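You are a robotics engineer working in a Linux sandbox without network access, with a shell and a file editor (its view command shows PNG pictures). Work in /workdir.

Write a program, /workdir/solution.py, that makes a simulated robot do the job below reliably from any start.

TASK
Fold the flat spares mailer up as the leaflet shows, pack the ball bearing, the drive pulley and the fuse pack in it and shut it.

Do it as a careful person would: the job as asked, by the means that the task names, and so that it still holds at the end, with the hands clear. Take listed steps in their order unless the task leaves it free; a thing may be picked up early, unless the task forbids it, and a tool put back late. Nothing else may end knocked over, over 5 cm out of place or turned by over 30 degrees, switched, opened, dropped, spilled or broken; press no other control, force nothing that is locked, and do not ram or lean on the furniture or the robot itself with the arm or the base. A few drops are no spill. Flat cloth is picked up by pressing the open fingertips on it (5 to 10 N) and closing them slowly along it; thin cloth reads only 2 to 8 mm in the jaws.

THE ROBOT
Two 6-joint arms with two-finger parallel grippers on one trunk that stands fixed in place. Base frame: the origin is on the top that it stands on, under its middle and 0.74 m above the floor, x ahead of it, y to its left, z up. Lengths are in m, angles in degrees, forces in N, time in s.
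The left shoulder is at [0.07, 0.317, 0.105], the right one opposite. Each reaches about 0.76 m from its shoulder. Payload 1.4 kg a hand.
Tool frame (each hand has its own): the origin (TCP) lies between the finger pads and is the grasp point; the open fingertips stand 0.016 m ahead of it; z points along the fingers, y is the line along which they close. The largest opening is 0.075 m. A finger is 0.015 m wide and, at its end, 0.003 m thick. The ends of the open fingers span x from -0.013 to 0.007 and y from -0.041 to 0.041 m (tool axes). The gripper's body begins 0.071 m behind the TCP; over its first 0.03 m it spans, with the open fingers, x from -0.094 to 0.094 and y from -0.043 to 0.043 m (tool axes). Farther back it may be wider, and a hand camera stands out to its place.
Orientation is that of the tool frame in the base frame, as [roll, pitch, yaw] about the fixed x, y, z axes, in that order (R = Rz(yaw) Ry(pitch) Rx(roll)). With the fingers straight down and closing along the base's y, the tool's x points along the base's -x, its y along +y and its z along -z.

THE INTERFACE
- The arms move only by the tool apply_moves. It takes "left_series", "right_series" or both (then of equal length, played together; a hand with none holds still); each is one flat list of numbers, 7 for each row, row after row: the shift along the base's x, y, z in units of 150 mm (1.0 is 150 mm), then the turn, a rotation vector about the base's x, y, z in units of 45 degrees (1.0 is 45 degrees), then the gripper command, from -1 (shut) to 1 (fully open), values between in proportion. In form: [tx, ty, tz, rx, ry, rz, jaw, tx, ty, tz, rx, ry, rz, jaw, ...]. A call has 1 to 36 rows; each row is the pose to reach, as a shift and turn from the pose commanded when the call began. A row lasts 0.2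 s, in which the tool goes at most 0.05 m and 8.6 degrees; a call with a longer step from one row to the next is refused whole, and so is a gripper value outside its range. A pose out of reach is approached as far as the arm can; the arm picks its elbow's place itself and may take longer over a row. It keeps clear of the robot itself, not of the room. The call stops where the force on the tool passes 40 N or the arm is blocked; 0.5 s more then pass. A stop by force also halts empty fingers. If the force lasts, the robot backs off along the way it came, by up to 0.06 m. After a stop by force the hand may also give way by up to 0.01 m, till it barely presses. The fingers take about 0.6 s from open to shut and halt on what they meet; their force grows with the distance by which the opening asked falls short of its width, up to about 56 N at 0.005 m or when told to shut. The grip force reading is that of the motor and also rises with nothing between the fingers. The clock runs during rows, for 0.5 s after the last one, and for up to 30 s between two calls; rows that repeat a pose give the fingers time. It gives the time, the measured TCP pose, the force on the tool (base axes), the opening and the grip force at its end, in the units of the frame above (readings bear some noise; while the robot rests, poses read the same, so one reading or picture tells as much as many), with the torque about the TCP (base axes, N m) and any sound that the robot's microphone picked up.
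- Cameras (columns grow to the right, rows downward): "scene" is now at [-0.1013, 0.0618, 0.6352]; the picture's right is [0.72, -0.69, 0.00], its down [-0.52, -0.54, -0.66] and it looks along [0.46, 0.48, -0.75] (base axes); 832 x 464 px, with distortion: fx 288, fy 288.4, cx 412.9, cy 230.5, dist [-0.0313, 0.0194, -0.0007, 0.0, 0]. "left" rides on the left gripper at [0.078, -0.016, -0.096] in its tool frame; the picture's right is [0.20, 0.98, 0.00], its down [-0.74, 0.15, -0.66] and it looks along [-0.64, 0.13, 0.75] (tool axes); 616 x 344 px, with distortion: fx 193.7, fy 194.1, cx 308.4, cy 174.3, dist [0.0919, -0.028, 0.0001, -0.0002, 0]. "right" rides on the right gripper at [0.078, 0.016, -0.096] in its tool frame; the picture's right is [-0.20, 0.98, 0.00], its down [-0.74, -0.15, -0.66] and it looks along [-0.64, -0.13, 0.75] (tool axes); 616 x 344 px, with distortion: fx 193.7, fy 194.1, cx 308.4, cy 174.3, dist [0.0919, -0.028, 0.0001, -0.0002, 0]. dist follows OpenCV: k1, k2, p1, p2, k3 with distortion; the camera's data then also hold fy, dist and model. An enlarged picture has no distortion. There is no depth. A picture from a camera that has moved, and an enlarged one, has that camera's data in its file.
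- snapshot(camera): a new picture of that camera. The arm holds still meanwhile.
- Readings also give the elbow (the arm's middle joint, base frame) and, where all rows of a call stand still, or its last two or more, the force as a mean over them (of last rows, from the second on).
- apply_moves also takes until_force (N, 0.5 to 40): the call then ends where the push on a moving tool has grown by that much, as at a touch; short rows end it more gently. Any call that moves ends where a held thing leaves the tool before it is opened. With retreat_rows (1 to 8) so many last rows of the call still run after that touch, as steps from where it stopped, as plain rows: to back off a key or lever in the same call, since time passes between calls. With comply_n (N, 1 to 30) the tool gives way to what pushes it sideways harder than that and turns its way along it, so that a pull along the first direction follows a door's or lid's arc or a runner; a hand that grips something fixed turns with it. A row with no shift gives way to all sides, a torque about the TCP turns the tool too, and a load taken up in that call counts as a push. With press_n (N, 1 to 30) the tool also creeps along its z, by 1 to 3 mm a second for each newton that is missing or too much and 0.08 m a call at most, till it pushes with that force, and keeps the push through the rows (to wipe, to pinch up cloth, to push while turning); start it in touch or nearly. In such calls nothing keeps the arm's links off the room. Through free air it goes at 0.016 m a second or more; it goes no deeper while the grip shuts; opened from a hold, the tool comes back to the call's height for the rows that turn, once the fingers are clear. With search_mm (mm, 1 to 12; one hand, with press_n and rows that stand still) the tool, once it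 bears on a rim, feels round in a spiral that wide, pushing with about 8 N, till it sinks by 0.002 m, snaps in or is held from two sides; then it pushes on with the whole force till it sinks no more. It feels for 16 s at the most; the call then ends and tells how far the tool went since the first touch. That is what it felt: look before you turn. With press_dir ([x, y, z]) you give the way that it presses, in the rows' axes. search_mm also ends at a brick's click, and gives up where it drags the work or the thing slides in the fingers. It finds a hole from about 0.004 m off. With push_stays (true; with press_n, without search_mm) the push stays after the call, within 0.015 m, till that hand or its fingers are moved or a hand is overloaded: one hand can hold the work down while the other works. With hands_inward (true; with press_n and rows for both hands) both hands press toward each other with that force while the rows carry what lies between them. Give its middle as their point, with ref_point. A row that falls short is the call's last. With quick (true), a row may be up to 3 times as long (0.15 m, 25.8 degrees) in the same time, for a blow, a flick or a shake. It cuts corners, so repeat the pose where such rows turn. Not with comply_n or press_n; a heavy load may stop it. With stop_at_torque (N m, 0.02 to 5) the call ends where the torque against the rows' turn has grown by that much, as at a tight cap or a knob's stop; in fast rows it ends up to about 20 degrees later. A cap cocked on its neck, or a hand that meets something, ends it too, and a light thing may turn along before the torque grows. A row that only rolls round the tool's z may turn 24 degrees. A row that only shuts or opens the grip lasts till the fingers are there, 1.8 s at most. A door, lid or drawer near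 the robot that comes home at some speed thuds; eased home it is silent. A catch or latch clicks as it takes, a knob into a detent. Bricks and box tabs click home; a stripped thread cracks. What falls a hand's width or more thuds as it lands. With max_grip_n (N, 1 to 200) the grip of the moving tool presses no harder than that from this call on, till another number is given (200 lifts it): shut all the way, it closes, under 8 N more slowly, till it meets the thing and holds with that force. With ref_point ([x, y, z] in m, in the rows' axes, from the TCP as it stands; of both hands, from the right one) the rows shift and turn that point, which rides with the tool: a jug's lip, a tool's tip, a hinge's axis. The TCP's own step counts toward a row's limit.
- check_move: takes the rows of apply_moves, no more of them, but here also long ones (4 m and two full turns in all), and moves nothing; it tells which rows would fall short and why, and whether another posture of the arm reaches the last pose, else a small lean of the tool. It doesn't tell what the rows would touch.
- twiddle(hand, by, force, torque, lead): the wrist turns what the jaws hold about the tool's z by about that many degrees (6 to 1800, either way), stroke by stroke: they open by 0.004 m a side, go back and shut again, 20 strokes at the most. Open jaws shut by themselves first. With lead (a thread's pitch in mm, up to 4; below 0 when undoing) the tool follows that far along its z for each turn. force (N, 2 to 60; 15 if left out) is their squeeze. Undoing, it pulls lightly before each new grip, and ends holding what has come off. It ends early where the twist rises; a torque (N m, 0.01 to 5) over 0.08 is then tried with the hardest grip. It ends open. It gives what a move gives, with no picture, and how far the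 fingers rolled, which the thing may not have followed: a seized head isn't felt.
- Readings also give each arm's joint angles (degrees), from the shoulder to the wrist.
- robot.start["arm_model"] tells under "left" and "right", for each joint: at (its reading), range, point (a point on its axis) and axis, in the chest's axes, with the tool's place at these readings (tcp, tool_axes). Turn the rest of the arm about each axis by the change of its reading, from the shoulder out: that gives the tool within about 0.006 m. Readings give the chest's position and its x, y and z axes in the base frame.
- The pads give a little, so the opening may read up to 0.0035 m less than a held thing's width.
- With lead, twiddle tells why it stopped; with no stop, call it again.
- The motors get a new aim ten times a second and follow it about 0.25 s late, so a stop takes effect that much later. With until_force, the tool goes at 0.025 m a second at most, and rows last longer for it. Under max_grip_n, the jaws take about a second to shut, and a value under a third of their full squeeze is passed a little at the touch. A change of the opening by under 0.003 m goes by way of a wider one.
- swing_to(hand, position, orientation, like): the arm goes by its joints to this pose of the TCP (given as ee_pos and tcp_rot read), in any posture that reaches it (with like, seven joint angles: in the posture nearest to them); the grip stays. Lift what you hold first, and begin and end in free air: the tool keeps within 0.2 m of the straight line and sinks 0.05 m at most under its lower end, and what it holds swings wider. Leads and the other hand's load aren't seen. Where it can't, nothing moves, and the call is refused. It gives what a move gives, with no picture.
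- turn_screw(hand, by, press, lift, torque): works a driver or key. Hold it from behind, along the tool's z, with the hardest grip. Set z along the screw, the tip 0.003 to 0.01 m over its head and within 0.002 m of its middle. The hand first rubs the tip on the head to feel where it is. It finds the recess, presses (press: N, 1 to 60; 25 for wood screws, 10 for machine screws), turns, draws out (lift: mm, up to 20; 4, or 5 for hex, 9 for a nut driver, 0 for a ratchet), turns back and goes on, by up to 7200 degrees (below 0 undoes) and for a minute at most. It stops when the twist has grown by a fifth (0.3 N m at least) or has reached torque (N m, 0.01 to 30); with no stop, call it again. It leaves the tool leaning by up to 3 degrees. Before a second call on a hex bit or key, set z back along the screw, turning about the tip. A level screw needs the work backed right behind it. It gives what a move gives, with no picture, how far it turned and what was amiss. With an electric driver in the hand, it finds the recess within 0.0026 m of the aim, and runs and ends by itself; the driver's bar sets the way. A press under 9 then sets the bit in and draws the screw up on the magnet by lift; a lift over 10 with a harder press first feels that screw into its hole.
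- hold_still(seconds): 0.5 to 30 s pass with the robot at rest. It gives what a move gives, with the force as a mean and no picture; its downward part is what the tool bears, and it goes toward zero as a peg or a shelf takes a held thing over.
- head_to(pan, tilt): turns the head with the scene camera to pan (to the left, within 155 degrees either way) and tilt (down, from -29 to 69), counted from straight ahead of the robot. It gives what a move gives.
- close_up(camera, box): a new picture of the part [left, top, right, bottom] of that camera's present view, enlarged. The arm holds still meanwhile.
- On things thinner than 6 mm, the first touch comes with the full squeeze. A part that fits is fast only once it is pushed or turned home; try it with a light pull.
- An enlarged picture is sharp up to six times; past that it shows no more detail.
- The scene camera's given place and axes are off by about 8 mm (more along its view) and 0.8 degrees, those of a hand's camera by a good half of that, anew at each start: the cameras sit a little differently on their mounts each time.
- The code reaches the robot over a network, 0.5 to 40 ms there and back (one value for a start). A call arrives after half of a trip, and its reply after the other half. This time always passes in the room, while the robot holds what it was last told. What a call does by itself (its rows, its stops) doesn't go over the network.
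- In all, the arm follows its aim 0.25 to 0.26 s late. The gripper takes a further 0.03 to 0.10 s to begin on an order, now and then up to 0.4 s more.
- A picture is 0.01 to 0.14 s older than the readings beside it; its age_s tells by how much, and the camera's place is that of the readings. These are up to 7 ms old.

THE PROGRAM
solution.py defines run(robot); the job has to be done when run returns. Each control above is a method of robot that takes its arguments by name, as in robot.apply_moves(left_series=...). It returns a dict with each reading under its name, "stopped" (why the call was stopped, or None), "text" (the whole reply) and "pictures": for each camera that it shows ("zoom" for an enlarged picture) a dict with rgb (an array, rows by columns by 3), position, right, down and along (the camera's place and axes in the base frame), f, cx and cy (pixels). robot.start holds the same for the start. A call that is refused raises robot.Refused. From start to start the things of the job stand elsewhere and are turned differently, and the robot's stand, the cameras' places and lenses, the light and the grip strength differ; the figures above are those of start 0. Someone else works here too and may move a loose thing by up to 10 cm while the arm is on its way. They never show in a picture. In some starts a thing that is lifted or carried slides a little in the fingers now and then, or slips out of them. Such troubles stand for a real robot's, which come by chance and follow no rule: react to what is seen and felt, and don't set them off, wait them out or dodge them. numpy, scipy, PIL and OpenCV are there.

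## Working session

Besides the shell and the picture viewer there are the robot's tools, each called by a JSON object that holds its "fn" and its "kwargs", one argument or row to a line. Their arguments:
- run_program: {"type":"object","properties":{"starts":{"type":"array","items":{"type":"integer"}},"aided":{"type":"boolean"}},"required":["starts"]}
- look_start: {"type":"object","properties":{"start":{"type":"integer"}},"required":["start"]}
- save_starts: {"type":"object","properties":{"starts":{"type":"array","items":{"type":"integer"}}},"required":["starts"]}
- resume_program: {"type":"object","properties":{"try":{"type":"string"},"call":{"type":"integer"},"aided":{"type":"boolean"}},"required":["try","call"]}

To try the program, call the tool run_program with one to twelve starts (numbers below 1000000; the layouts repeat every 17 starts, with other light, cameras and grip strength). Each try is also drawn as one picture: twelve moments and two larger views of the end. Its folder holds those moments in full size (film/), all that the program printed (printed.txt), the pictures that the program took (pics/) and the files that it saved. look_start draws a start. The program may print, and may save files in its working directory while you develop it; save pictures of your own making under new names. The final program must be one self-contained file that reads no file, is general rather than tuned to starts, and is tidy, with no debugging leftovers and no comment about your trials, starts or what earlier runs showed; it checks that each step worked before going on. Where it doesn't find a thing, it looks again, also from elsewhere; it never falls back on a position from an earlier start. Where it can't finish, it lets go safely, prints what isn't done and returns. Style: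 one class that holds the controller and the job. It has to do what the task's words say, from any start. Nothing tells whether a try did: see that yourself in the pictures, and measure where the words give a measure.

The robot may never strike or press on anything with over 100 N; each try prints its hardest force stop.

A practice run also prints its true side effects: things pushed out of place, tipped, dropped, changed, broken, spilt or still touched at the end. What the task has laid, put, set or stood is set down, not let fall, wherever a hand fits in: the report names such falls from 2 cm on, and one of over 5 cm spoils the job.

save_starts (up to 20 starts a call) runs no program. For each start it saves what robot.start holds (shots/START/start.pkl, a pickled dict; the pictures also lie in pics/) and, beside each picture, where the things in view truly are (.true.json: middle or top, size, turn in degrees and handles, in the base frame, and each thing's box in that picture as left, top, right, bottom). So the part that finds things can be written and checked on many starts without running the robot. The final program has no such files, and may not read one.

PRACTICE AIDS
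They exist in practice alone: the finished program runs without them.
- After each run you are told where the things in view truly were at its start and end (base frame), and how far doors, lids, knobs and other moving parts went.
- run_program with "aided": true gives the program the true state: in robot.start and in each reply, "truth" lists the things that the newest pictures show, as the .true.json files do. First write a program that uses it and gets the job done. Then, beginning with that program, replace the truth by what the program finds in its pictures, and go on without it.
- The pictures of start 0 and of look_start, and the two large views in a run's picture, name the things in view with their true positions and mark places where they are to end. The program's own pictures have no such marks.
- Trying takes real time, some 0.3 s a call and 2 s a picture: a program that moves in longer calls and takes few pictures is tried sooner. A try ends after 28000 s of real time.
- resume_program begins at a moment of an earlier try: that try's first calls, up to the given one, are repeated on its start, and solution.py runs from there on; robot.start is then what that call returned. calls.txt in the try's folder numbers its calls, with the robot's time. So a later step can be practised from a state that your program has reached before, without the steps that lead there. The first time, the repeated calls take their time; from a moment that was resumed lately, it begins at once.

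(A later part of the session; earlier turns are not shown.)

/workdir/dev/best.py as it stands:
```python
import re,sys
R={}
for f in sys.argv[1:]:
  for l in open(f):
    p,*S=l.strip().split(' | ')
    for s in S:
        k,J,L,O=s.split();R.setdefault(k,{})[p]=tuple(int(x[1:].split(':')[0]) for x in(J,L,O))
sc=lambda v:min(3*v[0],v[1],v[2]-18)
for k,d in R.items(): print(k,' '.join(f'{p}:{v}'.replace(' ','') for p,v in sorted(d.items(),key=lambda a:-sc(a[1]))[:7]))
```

```bash
cd /workdir; cat src/f_job.py; python3 dev/best.py /tmp/spotsC.txt | head -80; tail -3 /tmp/spots.err; pgrep -af spots
```

```text
    # ------------------------------------------------------------ the job

    def observe(self, *options):
        """Finds the mailer anew. Each option bounds some creases; the one best borne out gives their angles."""
        options = options or ({},)
        extremes = [{**self.angles, **{name: bounds[end] for name, bounds in ranges.items()}}
                    for ranges in options for end in (0, 1)]
        points = np.vstack([apply(flat_frame(self.place) @ folding(name, angles), EDGES[name][0])
                            for name in PANELS for angles in extremes])
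        for slide, margin in ((32, vec(12, 0, 0)), (112, vec(100, 100, 0))):
            view = self.look_at(np.vstack([points - margin, points + margin]))
            fits = [(*fit_mailer(view, self.place, self.angles, ranges, slide), ranges) for ranges in options]
            [self.compare(*fit) for fit in fits]  # DEV
            evidence, borne, place, angles, ranges = max(fits, key=lambda fit: fit[0])
            if borne > 0.88 and evidence > 70:
                break
        if borne < 0.7 or evidence < 20:
            raise Failed('the mailer is not to be made out')
        self.place = place
        self.angles.update({name: angles[name] for name in ranges})
        return ranges

    def recentre(self):
        """Slides the mailer back to the work spot if it has strayed."""
        goal = self.spot + self.arms_offset()
        if norm((goal - self.place) / (16, 28, 8)) < 1:
            return
        self.say('recentre', goal - self.place)  # DEV
        standing = [hand for hand in HANDS if self.angles[hand + ' side'] > 60]
        if not standing:
            return self.drag_blank()
        hand = max(standing, key=lambda hand: self.room(hand, [self.side_grip(hand, 88, -10, -25)]))
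        self.go(hand, dict(self.side_grip(hand, 88, -10, -25), jaw=36, point=(0, 0, 0), swing=True),
                self.side_grip(hand, 88, -10, 20), dict(jaw=0, rows=5))
        self.place = goal
        self.go(hand, dict(self.side_grip(hand, 88, -10, 20), speed=40), dict(rows=2), dict(jaw=25, rows=3),
                self.side_grip(hand, 88, -10, -25))
        self.rest()
        self.observe()

    def attempt(self, step, *arguments):
        """Runs a step and takes the hands away. Tells whether it ran through."""
        try:
            step(*arguments)
            self.rest()
            return True
        except (Failed, self.robot.Refused) as trouble:
            print(f'A step was cut short: {trouble}')
            self.say('TROUBLE', step.__name__, str(trouble)[:160])  # DEV
            self.let_go()
            return False

    def insist(self, step, least, *options):
        """Repeats a step till the picture shows the creases folded as far as `least` asks."""
        for tries_left in range(3, -1, -1):
            wanting = [name for name, angle in least.items() if self.angles[name] < angle]
            if not wanting:
                return
            if not tries_left:
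                raise Failed(f'the {wanting[0]} does not stay folded')
            if tries_left < 3: self.again(wanting)  # DEV
            self.recentre()
            self.attempt(step)
            self.observe(*options)

    def clear_spot(self):
        """Chooses the work spot, and parks the parts that lie on it or on the blank's way there."""
        def merit(spot):
            pose = flat_frame(spot)
            tray = footprint(apply(pose, EDGES['base'][0]))
            cramped = (self.clear[footprint(apply(pose, OUTLINE), apply(pose, ELBOW_ROOM))] < 10).sum()
            return min(self.inland[tray].min(), 15) - cramped / 40 - abs(spot - WORK_SPOT).sum() / 4

        self.spot = max((WORK_SPOT + (-y / 6, y, y / 9) for y in range(-30, 61, 15)), key=merit)
        first, last = (apply(flat_frame(place), BLANK_MIDDLE) for place in (self.place, self.spot))
        turn = wrap(self.spot[2] - self.place[2])
        poses = [frame(first + min(1, share) * (last - first), rot(z=self.place[2] + max(0, share - 1) * turn))
                 for share in np.linspace(0, 2, 41)]
        from_work = distance_from(footprint(*[apply(pose, OUTLINE - BLANK_MIDDLE) for pose in poses],
                                            apply(flat_frame(self.spot), ELBOW_ROOM)))
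        self.say('spot', self.spot);self.drawmap('map.png', from_work == 0)  # DEV
        for name in sorted(self.parts, key=lambda name: norm((self.parts[name] - self.spot)[:2]), reverse=True):
            for _ in range(4):
                if name not in self.parts:
                    self.seek_part(name)
                if (on_map(from_work, self.parts[name]) > 34
                        or self.attempt(lambda: self.park(name, *self.pick_up(name), from_work))):
                    break

    def lay_out(self):
        self.clear_spot()
        self.say('cleared')  # DEV
        self.drag_blank()
        self.say('dragged')  # DEV
        self.calibrate()
        self.drag_blank()
        if self.T: self.tie()  # DEV

    def fold_sides(self):
        def step():
            if self.angles[hand + ' side'] < (20 if hand in tried else 5):
                self.pry_side(hand)
            tried.add(hand)
            self.raise_side(hand)

        tried = set()
        for hand in HANDS:
            self.attempt(self.pry_side, hand)
        self.observe({hand + ' side': (0, 15) for hand in HANDS})
        for hand in HANDS:
            self.insist(step, {hand + ' side': 80},
                        {hand + ' side': (0, 95), hand + ' front ear': (-50, 5), hand + ' back ear': (-50, 5)})

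    def fold_ears(self):
        for hand in HANDS[::-1]:
            for end in ('back', 'front'):
                name = f'{hand} {end} ear'
                self.insist(lambda: self.fold_ear(hand, end), {name: 87}, {**STANDING_SIDES, name: (-50, 110)})

    def fold_front(self):
        def lift():
            self.slip_under('right', 64, -144, 165, 52, 90)
            self.raise_front('right')

        self.WATCH = ('front', 'top', 'inner', 'right front ear', 'right side')  # DEV
        self.insist(lift, dict(front=28, inner=40), dict(STANDING_SIDES, front=(0, 70), inner=(0, 75)))
        self.clicks = 0
        for hand in ('right', 'left', 'right'):
            if hand == 'left': self.again('latch')  # DEV
            self.recentre()
            for leaning in [hand for hand in HANDS if self.angles[hand + ' side'] < 80]:
                self.say('straighten', leaning)  # DEV
                self.attempt(self.straighten_side, leaning)
                self.observe(STANDING_SIDES)
            self.attempt(self.roll_front, hand)
            self.observe(dict(front=(88, 90), top=(84, 86), inner=(94, 96)),
                         dict(STANDING_SIDES, front=(30, 60), top=(0, 35), inner=(40, 80)))
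            if self.angles['front'] < 82:
                self.clicks = 0
            elif self.clicks > 1:
                break
        if self.angles['front'] < 82:
            raise Failed("the front wall's tabs do not take")
        self.angles.update(front=89.5, top=84, inner=95.5,
                           **{f'{hand} {name}': 89.5 for hand in HANDS for name in ('side', 'front ear')})

    def fold_back(self):
        def step():
            self.slip_under('right', 55, 270, -15, 56, 75)
            self.raise_back('right')

        self.WATCH = ('back', 'lid', 'flap')  # DEV
        self.insist(step, dict(back=25, flap=55), dict(back=(0, 60), flap=(0, 90)))

    def fold_wings(self):
        for wing in HANDS:
            name = wing + ' wing'
            self.insist(lambda: self.fold_wing(wing, wing), {name: 58}, {'back': (20, 55), name: (0, 85)})
        for wing in HANDS:
            name = wing + ' wing'
            self.insist(lambda: self.fold_wing(OTHER[wing], wing), {name: 80}, {'back': (20, 55), name: (50, 100)})

    def packed(self, name):
        """Whether the head sees a part in the tray, clear of where the wings and the flap go."""
        view = self.look_at(apply(flat_frame(self.place), circle(120, 20)))
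        if not self.see_part(name, view, self.place, CARD, within=7):
            return False
        x, y, _ = self.in_box(self.parts[name] * (1, 1, 0))
        return abs(x) < 60 and -31 < y < 44

    def pack(self):
        for name in PARTS:
            for tries_left in range(5, -1, -1):
                if not tries_left:
                    raise Failed(f'the {name} would not go into the mailer')
                if name not in self.parts:
                    self.seek_part(name)
                self.recentre()
                self.attempt(self.put_in, name)
                self.observe()
                if self.packed(name):
                    break

    def lid_is_down(self):
        down = dict(back=(85, 89), lid=(82, 95), flap=(85, 92))
        sprung = [dict(back=(34, 56), lid=(lid, lid + 12), flap=(74, 76)) for lid in range(0, 60, 12)]
        return self.observe(down, *sprung) is down

    def shut(self):
        self.WATCH = ('back', 'lid', 'flap', 'left side', 'right side')  # DEV
        down = False
        for tries in range(4):
            if tries: self.again('shut')  # DEV
            if not down:
                self.recentre()
                self.attempt(self.shut_lid, 'right')
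                if not self.lid_is_down():
                    continue
            pressed = self.attempt(self.press_lid, 'right')
            down = self.lid_is_down()
            if pressed and down:
                return
        raise Failed('the lid does not stay shut')

    def work(self):
        """Does the stages in their order. If one can't be done, lets go and tells what is left."""
        stages = {'finding the things': self.survey, 'laying out the blank': self.lay_out,
                  'the sides': self.fold_sides, 'the ears': self.fold_ears, 'the front wall': self.fold_front,
                  'the back wall and the flap': self.fold_back, 'the wings': self.fold_wings,
                  'packing the parts': self.pack, 'shutting the lid': self.shut}
        for done, stage in enumerate(stages.values()):
            if done < self.FROM: continue  # DEV
            try:
                stage()
                self.say('OK', done, stage.__name__)  # DEV
            except (Failed, self.robot.Refused) as trouble:
                self.say('FAILED', str(trouble)[:150])  # DEV
                self.let_go()
                print(f'Stopped: {trouble}. Not done: {", ".join(list(stages)[done:])}.')
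                return
        print('The mailer is folded, packed and shut.')
                                                           ~~~~~~~~~~~^^
  File "<string>", line 1213, in calibrate
TypeError: stage.<locals>.<lambda>() takes 1 positional argument but 2 were given
```

```bash
cd /workdir; cat src/d_fold.py
```

```text
    # ------------------------------------------------------------ folding

    def panel(self, name, angle=None):
        """Takes a panel's points from the flat blank to the base frame, with its own crease at this angle."""
        return flat_frame(self.place) @ folding(name, self.angles if angle is None else {**self.angles, name: angle})

    def wait(self, seconds):
        self.call('hold_still', seconds=seconds)

    def hold_down(self, hand, x, y, force=22, hold=(10, 22), z=CARD, point=(0, 0, 0)):
        """Presses the mailer onto the bench at a point on the hand's own side."""
        spot = self.at(SIDE[hand] * x, y, z)
        self.go(hand, *self.lift(hand, 70),
                dict(to=vec(*spot[:2], 70), axes=self.hold(hand, *hold), jaw=0, point=point, swing=True),
                dict(to=spot + (0, 0, 12)), dict(to=spot, speed=25), dict(force=(0, 0, -force)))

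    def hold_wall(self, hand, y=-15, force=10):
        """Holds the mailer down by a finger laid across the top of a side, clear of the other hand's work."""
        self.hold_down(hand, 92, y, force, hold=(0, 70), z=50, point=(0, -6 * SIDE[hand], -14))

    def pry_side(self, hand):
        """Lifts a side by the friction on its cut edge till it keeps a gap to the bench."""
        side, name = SIDE[hand], hand + ' side'
        self.hold_down(OTHER[hand], 78, 0, 21)
        self.go(hand, to=self.at(side * 147, 0, 14), axes=self.hold(hand, 0, 5), point=(0, -39 * side, 0),
                jaw=OPEN, swing=True)
        self.settle(hand)
        self.go(hand, dict(to=self.at(side * 144, 0, -0.5), speed=20), dict(rows=2))
        self.move(**{hand: dict(to=self.at(side * 141, 0, 0), force=self.toward(-14 * side, 0, -2)),
                     OTHER[hand]: dict(force=self.toward(9 * side, 0, -21))})
        self.say('in', h=HANDS)  # DEV
        for lift in (-0.5, 1, 2):
            if side * self.in_box(self.tip(hand))[0] > 142.7:
                self.go(hand, force=self.toward(-14 * side, 0, lift), rows=2)
                self.say('unstick', h=hand)  # DEV
        path = []
        for angle in range(0, 29, 4):
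            pose = self.panel(name, angle)
            path.append(dict(to=apply(pose, (side * 141, 0, 0.5)), axes=self.hold(hand, 0, 5 - angle / 4),
                             force=pose[:3, :3] @ (-14 * side, 0, min(5, 0.4 * angle)), speed=20))
        self.go(hand, *path)
        self.say('pried', h=hand)  # DEV
        self.wait(6)
        self.say('held', h=hand)  # DEV
        self.move(**{hand: [dict(force=(0, 0, 0)), dict(to=self.at(side * 152, 0, 22))],
                     OTHER[hand]: dict(force=self.toward(2 * side, 0, -21))})
        self.go(OTHER[hand], *self.lift(OTHER[hand], 25))

    def raise_side(self, hand):
        side, name = SIDE[hand], hand + ' side'
        self.hold_down(OTHER[hand], 35, 0, 22)
        self.say('rests')  # DEV
        self.go(hand, to=self.at(side * 152, 0, 12), axes=self.hold(hand, 0, 58), jaw=0, point=(0, 0, 0), swing=True)
        self.settle(hand)
        self.go(hand, dict(to=self.at(side * 146, 0, 1), speed=20), dict(to=self.at(side * 125, 0, 1), speed=20))
        self.say('under', h=hand)  # DEV
        if side * self.in_box(self.tip(hand))[0] > 135:
            raise Failed(f'the finger did not get under the {name}')

        def push(angle, force):
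            pose = self.panel(name, angle)
            return dict(to=apply(pose, (side * (125 + angle / 30), 0, -0.4)), force=pose[:3, 2] * force)

        self.go(hand, *[push(angle, 5 if angle < 60 else 3.5) for angle in range(15, 136, 10)])
        self.WATCH = (name, hand + ' back ear')  # DEV
        self.ease(hand, push(142, 9), push(149, 11), dict(push(149, 11.5), rows=3), push(149, 9.8))
        self.wait(9)
        self.say('over', h=hand)  # DEV
        self.go(hand, push(140, 4), *[push(angle, 0) for angle in range(125, 60, -20)])
        self.angles.update({name: 88.0, hand + ' front ear': -22.0, hand + ' back ear': -22.0})

    def grip_pose(self, name, angle, spot, along, thumb):
        """Leg to a grip on a panel: the tips at `spot`, the fingers along one way, their straight edges another."""
        pose = self.panel(name, angle)
        along = unit(vec(*along))
        across = unit(np.cross(along, thumb))
        return dict(to=apply(pose, spot), axes=pose[:3, :3] @ np.array([np.cross(across, along), across, along]).T)

    def pinch_fold(self, hand, name, x, y, slants, first, most, last):
        """Pinches an ear or a wing at x, y from its outer edge, bends it too far, and lets go where it stays.

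        Of the fingers' slants toward the base's middle, it takes the first that leaves the joints room.
        """
        def grip(angle, slant, out=0):
            along = unit(vec(-np.sign(x), -np.sign(y) * slant, 0))
            return self.grip_pose(name, angle, vec(x, y, CARD / 2) - out * along, along, (0, -np.sign(y), 0))

        slant = max(slants, key=lambda slant: min(7, self.room(
            hand, [grip(first, slant, 38), grip(first, slant), grip(most, slant), grip(last, slant, 38)])))
        outside, astride = (dict(grip(first, slant), to=grip(min(first, self.angles[name] + 25), slant, out)['to'])
                            for out in (38, 0))
        self.go(hand, **outside, jaw=66, point=(0, 0, 0), swing=True)
        self.go(hand, astride, dict(grip(first, slant), jaw=0, rows=7), dict(rows=2))
        self.say('pinched', slant, h=hand)  # DEV
        if self.opening(hand) < 1:
            raise Failed(f'the fingers missed the {name}')
        self.go(hand, *[grip(angle, slant) for angle in np.linspace(first, most, 13)[1:]])
        self.wait(9)
        self.say('over', h=hand)  # DEV
        self.angles[name] = min(last, 0.59 * most)
        self.go(hand, *[grip(angle, slant) for angle in np.linspace(most, last, 7)[1:]],
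                dict(jaw=26, rows=3), grip(last, slant, 38))

    def side_grip(self, hand, angle, y, depth):
        """Leg that sets the fingers astride the hand's own side, this far below its top."""
        side = SIDE[hand]
        return self.grip_pose(hand + ' side', angle, (side * (139.7 - depth), y, CARD / 2), (-side, 0, 0), (0, -1, 0))

    def fold_ear(self, hand, end):
        """Folds an ear in while the other hand holds its own side, leant out of the way."""
        name, other, way = f'{hand} {end} ear', OTHER[hand], 1 if end == 'back' else -1

        def holder(angle, depth=18):
            return self.side_grip(other, angle, -30 * way, depth)

        self.go(other, dict(holder(85, -20), jaw=50, point=(0, 0, 0), swing=True), holder(85), dict(jaw=0, rows=4),
                holder(66))
        self.angles[hand + ' side'] = 83.0
        self.pinch_fold(hand, name, SIDE[hand] * 123, 100 * way, (0, 0.05, 0.1, 0.15, 0.2),
                        max(4, self.angles[name] + 20), 157, 93 + way)
        self.rest(hand)
        self.go(other, holder(91), dict(jaw=25, rows=3), holder(91, -20))

    def straighten_side(self, hand):
        angle = self.angles[hand + ' side']
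        self.go(hand, dict(self.side_grip(hand, angle, 0, -20), jaw=50, point=(0, 0, 0), swing=True),
                self.side_grip(hand, angle, 0, 18), dict(jaw=0, rows=4), self.side_grip(hand, 94, 0, 18), dict(rows=15),
                dict(jaw=25, rows=3), self.side_grip(hand, 92, 0, -20))

    def front_pose(self, wall, roll):
        """Takes the inner wall's points to the base frame, for the front wall's angle and the roll over it."""
        return flat_frame(self.place) @ folding('inner', dict(front=wall, top=roll / 2, inner=roll / 2))

    def slip_under(self, hand, x, y, turn, lean, toward):
        """Lays a finger under a flat panel at x, y while the other hand lifts that end of the mailer."""
        side, other = SIDE[hand], OTHER[hand]

        def grip(depth):
            return self.side_grip(other, 90, 10 * np.sign(y), depth)

        raised = dict(to=grip(24)['to'] + (0, 0, 34), axes=rot(*self.toward(7 * np.sign(y), 0, 0)) @ grip(24)['axes'])
        self.move(**{other: dict(**grip(-25), jaw=50, point=(0, 0, 0), swing=True),
                     hand: dict(to=self.at(side * (x + 44), y, 40), axes=self.hold(hand, turn, lean - 8 * (y < 0), toward),
                                jaw=OPEN, point=(0, -39 * side * np.sign(y), 0), swing=True)})
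        self.move(**{other: [grip(24), dict(jaw=0, rows=5), raised], hand: dict(to=self.at(side * (x + 44), y, 15))})
        self.say('lifted', h=HANDS)  # DEV
        self.go(hand, dict(to=self.at(side * x, y, 15), axes=self.hold(hand, turn, lean, toward), speed=40),
                dict(to=self.at(side * x, y, 7), speed=20))
        self.go(other, {**grip(24), 'speed': 30}, dict(jaw=25, rows=3), grip(-25))
        self.say('down', h=HANDS)  # DEV

    def raise_front(self, hand, most=100):
        """Raises the front wall on one finger, then pinches the inner wall and breaks its crease."""
        side = SIDE[hand]
        self.hold_down(OTHER[hand], 40, 18, 20, hold=(90, 35, 90, -12))

        def push(wall):
            pose = self.front_pose(wall, 12)
            return dict(to=apply(pose, (side * 64, -144, min(-1, wall / 4 - 15))), force=3 * pose[:3, 2],
                        axes=self.hold(hand, 165 - wall * 5 / 6, 52 - wall / 6))

        def grip(wall, roll, force=0, depth=26):
            self.angles.update(front=wall, top=min(12, roll / 2))
            leg = self.grip_pose('inner', roll - self.angles['top'], (side * 60, depth - 168.4, CARD / 2),
                                 (-0.7 * side, 1, 0), (side, 0, 0))
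            return dict(leg, force=-force * self.panel('front')[:3, 2])

        self.go(hand, *[push(wall) for wall in range(20, 81, 10)],
                dict(grip(85, 0), point=(0, 0, 0), jaw=10), dict(jaw=0, rows=4))
        self.say('pinched', h=hand)  # DEV
        self.go(hand, *[grip(85 - roll / 2, roll, min(5, roll / 10)) for roll in np.linspace(0, most, 6)[1:]])
        self.wait(5)
        self.say('over', h=hand)  # DEV
        self.go(hand, grip(40, 75, 2), grip(45, 52), dict(jaw=25, rows=3), grip(45, 52, depth=-15))
        self.angles.update(front=43, top=1, inner=53)
        self.say('free', h=hand)  # DEV

    def roll_front(self, hand):
        """Sweeps the inner wall over the ears with the far finger and squeezes its tabs home."""
        def fingers(near, far, z, push=0, press=0):
            return dict(to=self.at(SIDE[hand] * 50, (near + far) / 2, z), jaw=far - near, speed=40,
                        axes=self.hold(hand, 90, 30), force=self.toward(0, push, -press))

        # The more the inner wall is bent already, the less it lifts the front wall.
        lag = np.interp(self.angles['top'] + self.angles['inner'], (62, 76, 95, 130, 170), (0, 13, 20, 20, 0))
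        self.hold_down(OTHER[hand], 40, 18, 20, hold=(90, 35, 90, -12))
        self.go(hand, *self.lift(hand, 105), dict(fingers(-134, -130, 105), swing=True), fingers(-134, -130, 68))
        self.ease(hand, fingers(-102 - lag, -98 - lag, 80 - lag, 2), fingers(-80 - lag, -64 - lag, 78 - lag, 2, 2),
                  fingers(-82 - lag, -44 - lag, 70 - 0.7 * lag, 2, 5), fingers(-87 - lag, -37 - lag, 57 - 0.4 * lag, 1, 7),
                  fingers(-79, -38, 43, -1, 9), fingers(-75, -38, 28, -2, 8), fingers(-72, -40, 14, 0, 4))
        if self.tip(hand)[2] > 26:
            raise Failed('the inner wall does not go down')
        self.ease(hand, fingers(-71, -49, 12), fingers(-66, -66, 12), dict(rows=5))
        self.say('squeezed', h=hand)  # DEV
        if self.opening(hand) > 30:
            raise Failed('the inner wall has jammed between the fingers')
        self.angles.update(front=90, top=85, inner=95)
        self.hold_down(OTHER[hand], 45, -63, 28, hold=(0, 15), z=54)
        for jaw in (12, 0, 14, 0, 13, 0, 16):
            self.ease(hand, dict(jaw=jaw, rows=5))
            if self.clicks > 1:
                break
        self.go(OTHER[hand], *self.lift(OTHER[hand], 80))
        self.go(hand, jaw=30, rows=3)

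    def raise_back(self, hand):
        """Raises the back wall and the lid on a finger under the flap, then pinches the flap and folds it."""
        side = SIDE[hand]
        self.hold_down(OTHER[hand], 25, 0, 20, hold=(90, 35, 90, 9))

        def carry(wall):
            self.angles.update(back=wall, lid=6)
            pose = self.panel('flap')
            return dict(to=apply(pose, (side * 55, 270, min(-1, (wall - 84) / 6))), force=1.5 * pose[:3, 2],
                        axes=self.hold(hand, 1.17 * wall - 15, 56 + wall / 9, 75 + 0.17 * wall))

        def grip(wall, flap, out=0):
            self.angles.update(back=wall, lid=3, flap=flap)
            return self.grip_pose('flap', flap, (side * (55 + out), 270, CARD / 2), (-3.5 * side, -1, 0), (0, -1, 0))

        self.ease(hand, *[carry(wall) for wall in np.linspace(12, 86, 7)])
        self.go(hand, dict(grip(88, 0), point=(0, 0, 0), jaw=10, speed=40), dict(jaw=0, rows=4))
        self.say('pinched', h=hand)  # DEV
        self.wait(6)
        self.ease(hand, *[dict(grip(np.interp(flap, (10, 50, 127), (72, 52, 38)), flap), force=(0, 0, 0))
                          for flap in np.linspace(10, 127, 9)])
        self.wait(8)
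        self.go(hand, grip(41, 110), grip(44, 92), grip(46, 76), dict(jaw=25, rows=3), grip(46, 76, 45))
        self.angles['lid'] = 0.0

    def fold_wing(self, hand, wing):
        if hand == wing:
            self.pinch_fold(hand, wing + ' wing', SIDE[wing] * 108, 185, (-0.05, -0.1, 0, -0.15, -0.2), 22, 119, 70)
        else:
            over = dict(to=self.at(SIDE[hand] * 90, 60, 150), axes=self.hold(hand, 0, 35, 0), swing=True)
            self.go(hand, over)
            self.pinch_fold(hand, wing + ' wing', SIDE[wing] * 104, 157, (-0.17, -0.1, -0.25, -0.05), 96, 156, 97)
            self.go(hand, over)

    def shut_lid(self, hand):
        """Swings the lid over on the far finger, tucks the flap in with the near one and lowers both."""
        side, other, wall, lid = SIDE[hand], OTHER[hand], self.angles['back'], self.angles['lid']

        def push(wall, lid, force, y=207, jaw=OPEN):
            self.angles.update(back=wall, lid=lid)
            pose = self.panel('lid')
            x, gap, drag, lean = (np.interp(wall + lid, (35, 90, 120, 140), values) for values in (
                (62, 58, 52, 48), (-15, -1, -2, -3), (0, 0, -0.2, -0.3), (58, 62, 50, 35)))
            axes, point = self.hold(hand, min(90, wall + lid), lean), (0, -39 * side, 0)
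            if not jaw:
                gap, drag, axes, point = -5, 0.4, self.hold(hand, 45, 55), (0, 0, 0)
            return dict(to=apply(pose, (side * x, y, gap)), axes=axes, jaw=jaw, point=point,
                        force=force * pose[:3, :3] @ (0, drag, 1))

        def tuck(lid, flap, force, reach=27, spare=0):
            self.angles.update(back=90, lid=lid, flap=flap)
            far = apply(folding('lid', self.angles), (side * 48, 208, -3))
            near = apply(folding('flap', self.angles), (side * 48, 245.2 + reach, 0))
            jaw = min(OPEN, norm(far - near) + spare)
            return dict(to=self.at(*(far + unit(near - far) * jaw / 2)), jaw=jaw, point=(0, 0, 0), speed=30, rows=2,
                        axes=self.hold(hand, 90, 35, 90, heading((far - near)[1:])), force=force * self.panel('lid')[:3, 2])

        shares = np.linspace(0, 1, 5)
        if lid < 38:
            behind, *path = [push(wall - 3 + share * (93 - wall), lid + 6 * share, 2.3 * share) for share in shares]
            path += [push(90, angle, 2.5) for angle in (20, 30, 40, 50) if angle > lid + 6]
        else:
            # A lid that is bent already is pushed near its crease, or its wings would jam on the ears.
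            behind, *path = [push(wall - 8 + share * (98 - wall), lid, 4 * share, 136, 0) for share in shares]
            path += [push(90, 59, force, y, 0) for y, force in ((160, 3), (185, 2.5), (207, 2.2))]
            path += [dict(path[-1], jaw=OPEN, point=(0, -39 * side, 0), speed=25)]
        self.hold_wall(other, -48, 17)
        self.go(other, force=self.toward(-2.5 * side, 0, -17))
        self.go(hand, dict(behind, to=behind['to'] + self.toward(55 * side, 0, 15), swing=True), behind)
        self.ease(hand, *path, tuck(59, 74, 2.5, spare=25))
        wings_went_in = self.tip(hand)[2] < 106
        if wings_went_in:
            self.ease(hand, tuck(60, 78, 2.5), tuck(61, 94, 2.5), tuck(62, 108, 2.5))
            self.go(other, dict(force=(0, 0, 0)), dict(to=self.at(-125 * side, -45, 54)))
            self.ease(hand, tuck(67, 109, 2.5), tuck(71, 109, 2.5), tuck(75, 107, 2.5, 23), tuck(78, 102, 3, 15),
                      tuck(81, 96, 3.5, 4, 2), tuck(85, 92, 4, -6, 3), tuck(91, 90, 4, -11, 3))
            self.wait(8)
            self.say('low', h=hand)  # DEV
            self.ease(hand, dict(to=self.target(hand)[:3, 3] + (0, 0, 24), force=(0, 0, 0), speed=10))
        self.go(hand, dict(jaw=OPEN), *self.lift(hand, 175))

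    def press_lid(self, hand):
        """Presses the lid level with the front wall, a fingertip on each."""
        self.go(hand, dict(to=self.at(0, -54, 95), axes=self.hold(hand, 90, 20, 90, -3), jaw=21, point=(0, 0, 0), swing=True),
                dict(to=self.at(0, -54, 66)))
        self.settle(hand, within=1.5)
        self.ease(hand, dict(to=self.at(0, -54, 52), speed=15), dict(force=(0, 0, -6)))
        self.wait(8)
        self.say('pressed', h=hand)  # DEV
        if self.tip(hand)[2] > 58:
            raise Failed('the lid does not go down level')
        self.go(hand, dict(to=self.at(0, -54, 64), force=(0, 0, 0), speed=10))
        self.go(hand, *self.lift(hand, 110))
```

```bash
cd /workdir; cat src/c_blank.py; cat dev/spots.py; cat dev/best.py; cat dev/sum.sh
```

```text
    # ------------------------------------------------------------ the flat blank

    def at(self, x, y, z):
        """A point of the box frame in the base frame."""
        return apply(flat_frame(self.place), (x, y, z))

    def in_box(self, point):
        return apply(np.linalg.inv(flat_frame(self.place)), point)

    def toward(self, x, y, z):
        return rot(z=self.place[2]) @ vec(x, y, z)

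    def hold(self, hand, turn=0.0, lean=0.0, toward=90.0, tilt=0.0):
        """Tool axes against the box: headings count from the lid's side round to the other hand's.

        `tilt` then swings the fingers toward the lid.
        """
        side = SIDE[hand]
        return rot(z=self.place[2]) @ rot(x=tilt) @ rot(z=90) @ pointing(side * turn, lean, side * toward)

    def arms_offset(self):
        """How far the place where the head sees the hands at work lies from where their motors tell."""
        spot = vec(*WORK_SPOT[:2], 20)
        return np.mean([spot - forward(hand, self.solve(hand, spot, pointing(0, 20, 90 * SIDE[hand])))[:3, 3]
                        for hand in HANDS], 0) * (1, 1, 0)

    def drag_blank(self):
        """Slides and turns the blank under the fingertips to the work spot."""
        for _ in range(20):
            if not self.locate_blank():
                raise Failed('the blank is not to be seen')
            middle = apply(flat_frame(self.place), BLANK_MIDDLE)
            shift = apply(flat_frame(self.spot), BLANK_MIDDLE) + self.arms_offset() - middle
            turn = wrap(self.spot[2] - self.place[2])
            self.say('drag', shift, turn)  # DEV
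            if norm(shift) < 12 and abs(turn) < 4:
                return
            turn /= np.ceil(abs(turn) / 72 + 1e-6)
            for share in (1, 0.5, 0) if norm(shift) < 90 else (0,):
                tracks = self.drag_tracks(middle, shift, share * turn)
                if len(tracks) == 2:
                    break
            self.attempt(self.drag_along, tracks)
        raise Failed('the blank would not come to the work spot')

    def drag_tracks(self, middle, shift, turn):
        """For each hand that can follow it, the track of a spot on its side of the blank."""
        on_card = distance_from(~footprint(apply(flat_frame(self.place), OUTLINE)))

        def tracks_round(centre, span):
            tracks = {}
            for hand in HANDS:
                spot = centre + rot(z=-turn / 2) @ vec(0, -span * SIDE[hand], 0)
                track = [middle + share * shift + rot(z=share * turn) @ (spot - middle)
                         for share in np.linspace(0, 1, 7)]
                axes = pointing(20 * SIDE[hand], 15, 75 * SIDE[hand])
                reach = norm((track - ARM_BASE[hand])[:, :2])
                if (on_map(on_card, spot) > 14 and on_map(self.inland, track) > 20 and 140 < reach.min()
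                        and reach.max() < 480 and self.room(hand, [dict(to=p, axes=axes) for p in track]) > 8):
                    tracks[hand] = track, axes
            return tracks

        grips = sorted(((self.at(x, y, CARD), span, abs(x)) for x in (-40, 0, 40) for y in range(-55, 200, 15)
                        for span in (100, 80)), key=lambda grip: abs(grip[0][0] - 270) - 3 * grip[1] + grip[2])
        tracks = max((tracks_round(*grip[:2]) for grip in grips), key=len)
        if not tracks and not turn:
            raise Failed('the blank is out of reach')
        return tracks

    def drag_along(self, tracks):
        expected = self.place
        for height in (55, 110):
            self.move(**{hand: dict(to=track[0] + (0, 0, height), axes=axes, swing=True)
                         for hand, (track, axes) in tracks.items()})
            if all([self.sight_blank(hand) for hand in tracks]):
                break
            if self.locate_blank() and norm(wrap(self.place - expected)) > 15:
                raise Failed('the blank has moved')
        paths = {}
        for hand, (track, _) in tracks.items():
            pulls = [2.8 * unit(b - a) + (0, 0, -5) for a, b in zip(track, track[1:])]
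            paths[hand] = [dict(to=track[0] + (0, 0, 12), jaw=0, swing=True), dict(to=track[0], speed=25),
                           dict(force=(0, 0, -5), rows=2), dict(force=pulls[0])]
            paths[hand] += [dict(to=p, force=pull) for p, pull in zip(track[1:], pulls)] + [dict(rows=2)]
        self.move(**paths)
        for _ in range(3):
            behind = {hand: (track[-1] - self.tip(hand)) * (1, 1, 0) for hand, (track, _) in tracks.items()}
            if max(map(norm, behind.values())) < 4:
                break
            self.move(**{hand: dict(to=self.target(hand)[:3, 3] + gap.clip(-15, 15)) for hand, gap in behind.items()})
        self.move(**{hand: dict(to=self.tip(hand), force=(0, 0, -3)) for hand in tracks})

    def calibrate(self):
        """Learns both arms' errors by looking at the blank from poses like those of the work."""
        self.sightings = {hand: [] for hand in HANDS}
        for x, y, z, *hold in CALIBRATION_POSES:
            self.move(**{hand: dict(to=self.at(SIDE[hand] * x, y, z), axes=self.hold(hand, *hold), jaw=0, swing=True)
                         for hand in HANDS})
            self.settle(*HANDS, within=9)
            for hand in HANDS:
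                self.sight_blank(hand, 0.7 if self.sightings[hand] else 1.9)
        if min(len(self.sightings[hand]) for hand in HANDS) < 5:
            raise Failed('the hand cameras do not make out the blank')
        self.rest()

# spots.py stage place... : joint margin / leaflet clearance / own-body clearance per stage
exec(open('/workdir/dev/env.py').read());exec(open('/workdir/dev/clr.py').read())
jm=joint_margin;joint_margin=lambda q:jm(q)+(99 if sys._getframe(1).f_code.co_name=='leg' else 0)
ST=states('020')[82];import copy
def leaf(P): return np.minimum(np.maximum(P[:,1]+38,np.maximum(349-.035*P[:,1]-P[:,0],(P[:,2]-1.37*(P[:,0]-345+.035*P[:,1]))/1.7)),570-P[:,0]).min()
class Dry(MailerJob):
    def __init__(s):
        s.trim={h:np.zeros((2,6)) for h in HANDS};s.__dict__.update(copy.deepcopy(ST));s.angles=dict.fromkeys(CREASES,0.);s.clicks=2
        s.errors={h:np.zeros(18) for h in HANDS};s.m=(99,);s.l=(99,);s.o=(99,)
    def call(s,c,**k): pass
    def settle(s,*a,**k): pass
    def joints(s,h): return s.aim[h]
    def tip(s,h): return s.target(h)[:3,3]+.01
    def opening(s,h): return max(2.5,s.jaw[h])
    def lead(s,h): return s.aim[h]
    def send(s,rows):
        f=sys._getframe()
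        while f.f_code.co_name in('send','move','go','ease'): f=f.f_back
        n=f.f_code.co_name.replace('_','')[:7]
        for h in rows:
            q=min((q for q,_ in rows[h]),key=jm);m=np.minimum(q-JOINT_MIN,JOINT_MAX-q)
            s.m=min(s.m,(round(m.min()),n,h[0],int(m.argmin()+1)))
            for q,jaw in rows[h][::-3]:
                c=cloud(s,h,q,jaw);P=np.vstack([c[k] for k in('f+','f-','body','cam')])
                s.l=min(s.l,(round(leaf(np.vstack([P,c['arm']]))),n,h[0]))
                s.o=min(s.o,(round(min(norm(P[:,:2]).min()-40,cKDTree(c['own']).query(P[::5],distance_upper_bound=60)[0].min())),n,h[0]))
        s.l=min(s.l,(round(min(leaf(apply(s.panel(k),p[::4])) for k,p in _PAN.items())),n,'card'))
    def say(s,*a,**k): pass
    note=say
    def ease(s,h,*p): s.go(h,*p)
    def do(s,f,*a): f(*a);s.rest()
def stage(s,k):
    A=s.angles;h={'L':'left','R':'right'}.get(k[-1])
    if k=='calib':
        s.sight_blank=lambda h:s.sightings[h].append(0);return s.calibrate()
    if k=='pry': return [s.do(s.pry_side,h) for h in HANDS]
    if k[:-1]=='side' and h: return s.do(s.raise_side,h)
    if k[:3]=='ear' and h:
        A.update({f'{g} side':88 for g in HANDS});A.update({n:-22 for n in A if 'ear' in n});return s.do(s.fold_ear,h,{'b':'back','f':'front'}[k[3]])
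    if k=='sides':
        for h in HANDS: s.do(s.pry_side,h);s.do(s.raise_side,h)
        return
    A.update({f'{g} side':88 for g in HANDS})
    if k=='ears':
        for h in HANDS:
            for e in('back','front'): s.do(s.fold_ear,h,e)
        return
    A.update({n:93 for n in A if 'ear' in n})
    if k[:-1]=='front': s.slip_under(h,64,-144,165,52,90);s.do(s.raise_front,h);return s.do(s.roll_front,h)
    A.update(front=90,top=85,inner=95)
    if k[:-1]=='back': s.slip_under(h,55,270,-15,56,75);return s.do(s.raise_back,h)
    A.update(back=37,lid=0,flap=74)
    if k=='wing1':
        for h in HANDS: s.do(s.fold_wing,h,h)
        return
    A.update({'left wing':68,'right wing':68,'back':33})
    if k=='wing2':
        for h in HANDS: s.do(s.fold_wing,OTHER[h],h)
        return
    A.update({'left wing':88,'right wing':88,'back':31});s.do(s.shut_lid,h);s.do(s.press_lid,h)
for p in sys.argv[2:]:
    o=p
    for k in sys.argv[1].split(','):
        s=Dry();s.place=vec(*eval(p))
        try: stage(s,k)
        except Failed: s.m=(-99,)
        o+=f' | {k} '+' '.join(a+':'.join(map(str,v)) for a,v in zip('JLO',(s.m,s.l,s.o)))
    print(o)
import re,sys
R={}
for f in sys.argv[1:]:
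  for l in open(f):
    p,*S=l.strip().split(' | ')
    for s in S:
        k,J,L,O=s.split();R.setdefault(k,{})[p]=tuple(int(x[1:].split(':')[0]) for x in(J,L,O))
sc=lambda v:min(3*v[0],v[1],v[2]-18)
for k,d in R.items(): print(k,' '.join(f'{p}:{v}'.replace(' ','') for p,v in sorted(d.items(),key=lambda a:-sc(a[1]))[:7]))
# sum.sh run [pattern]
for d in /workdir/runs/$1*; do echo "== $(basename $d)"; grep -E "TROUBLE|AGAIN|FAILED|leant|end t|recentre|thud${2:+|$2}" $d/say.txt | sed 's/np.float[36][24]//g;s/array//g;s/ | [-0-9].*//' | cut -c1-${W:-170} | uniq | head -${N:-14}; done
```

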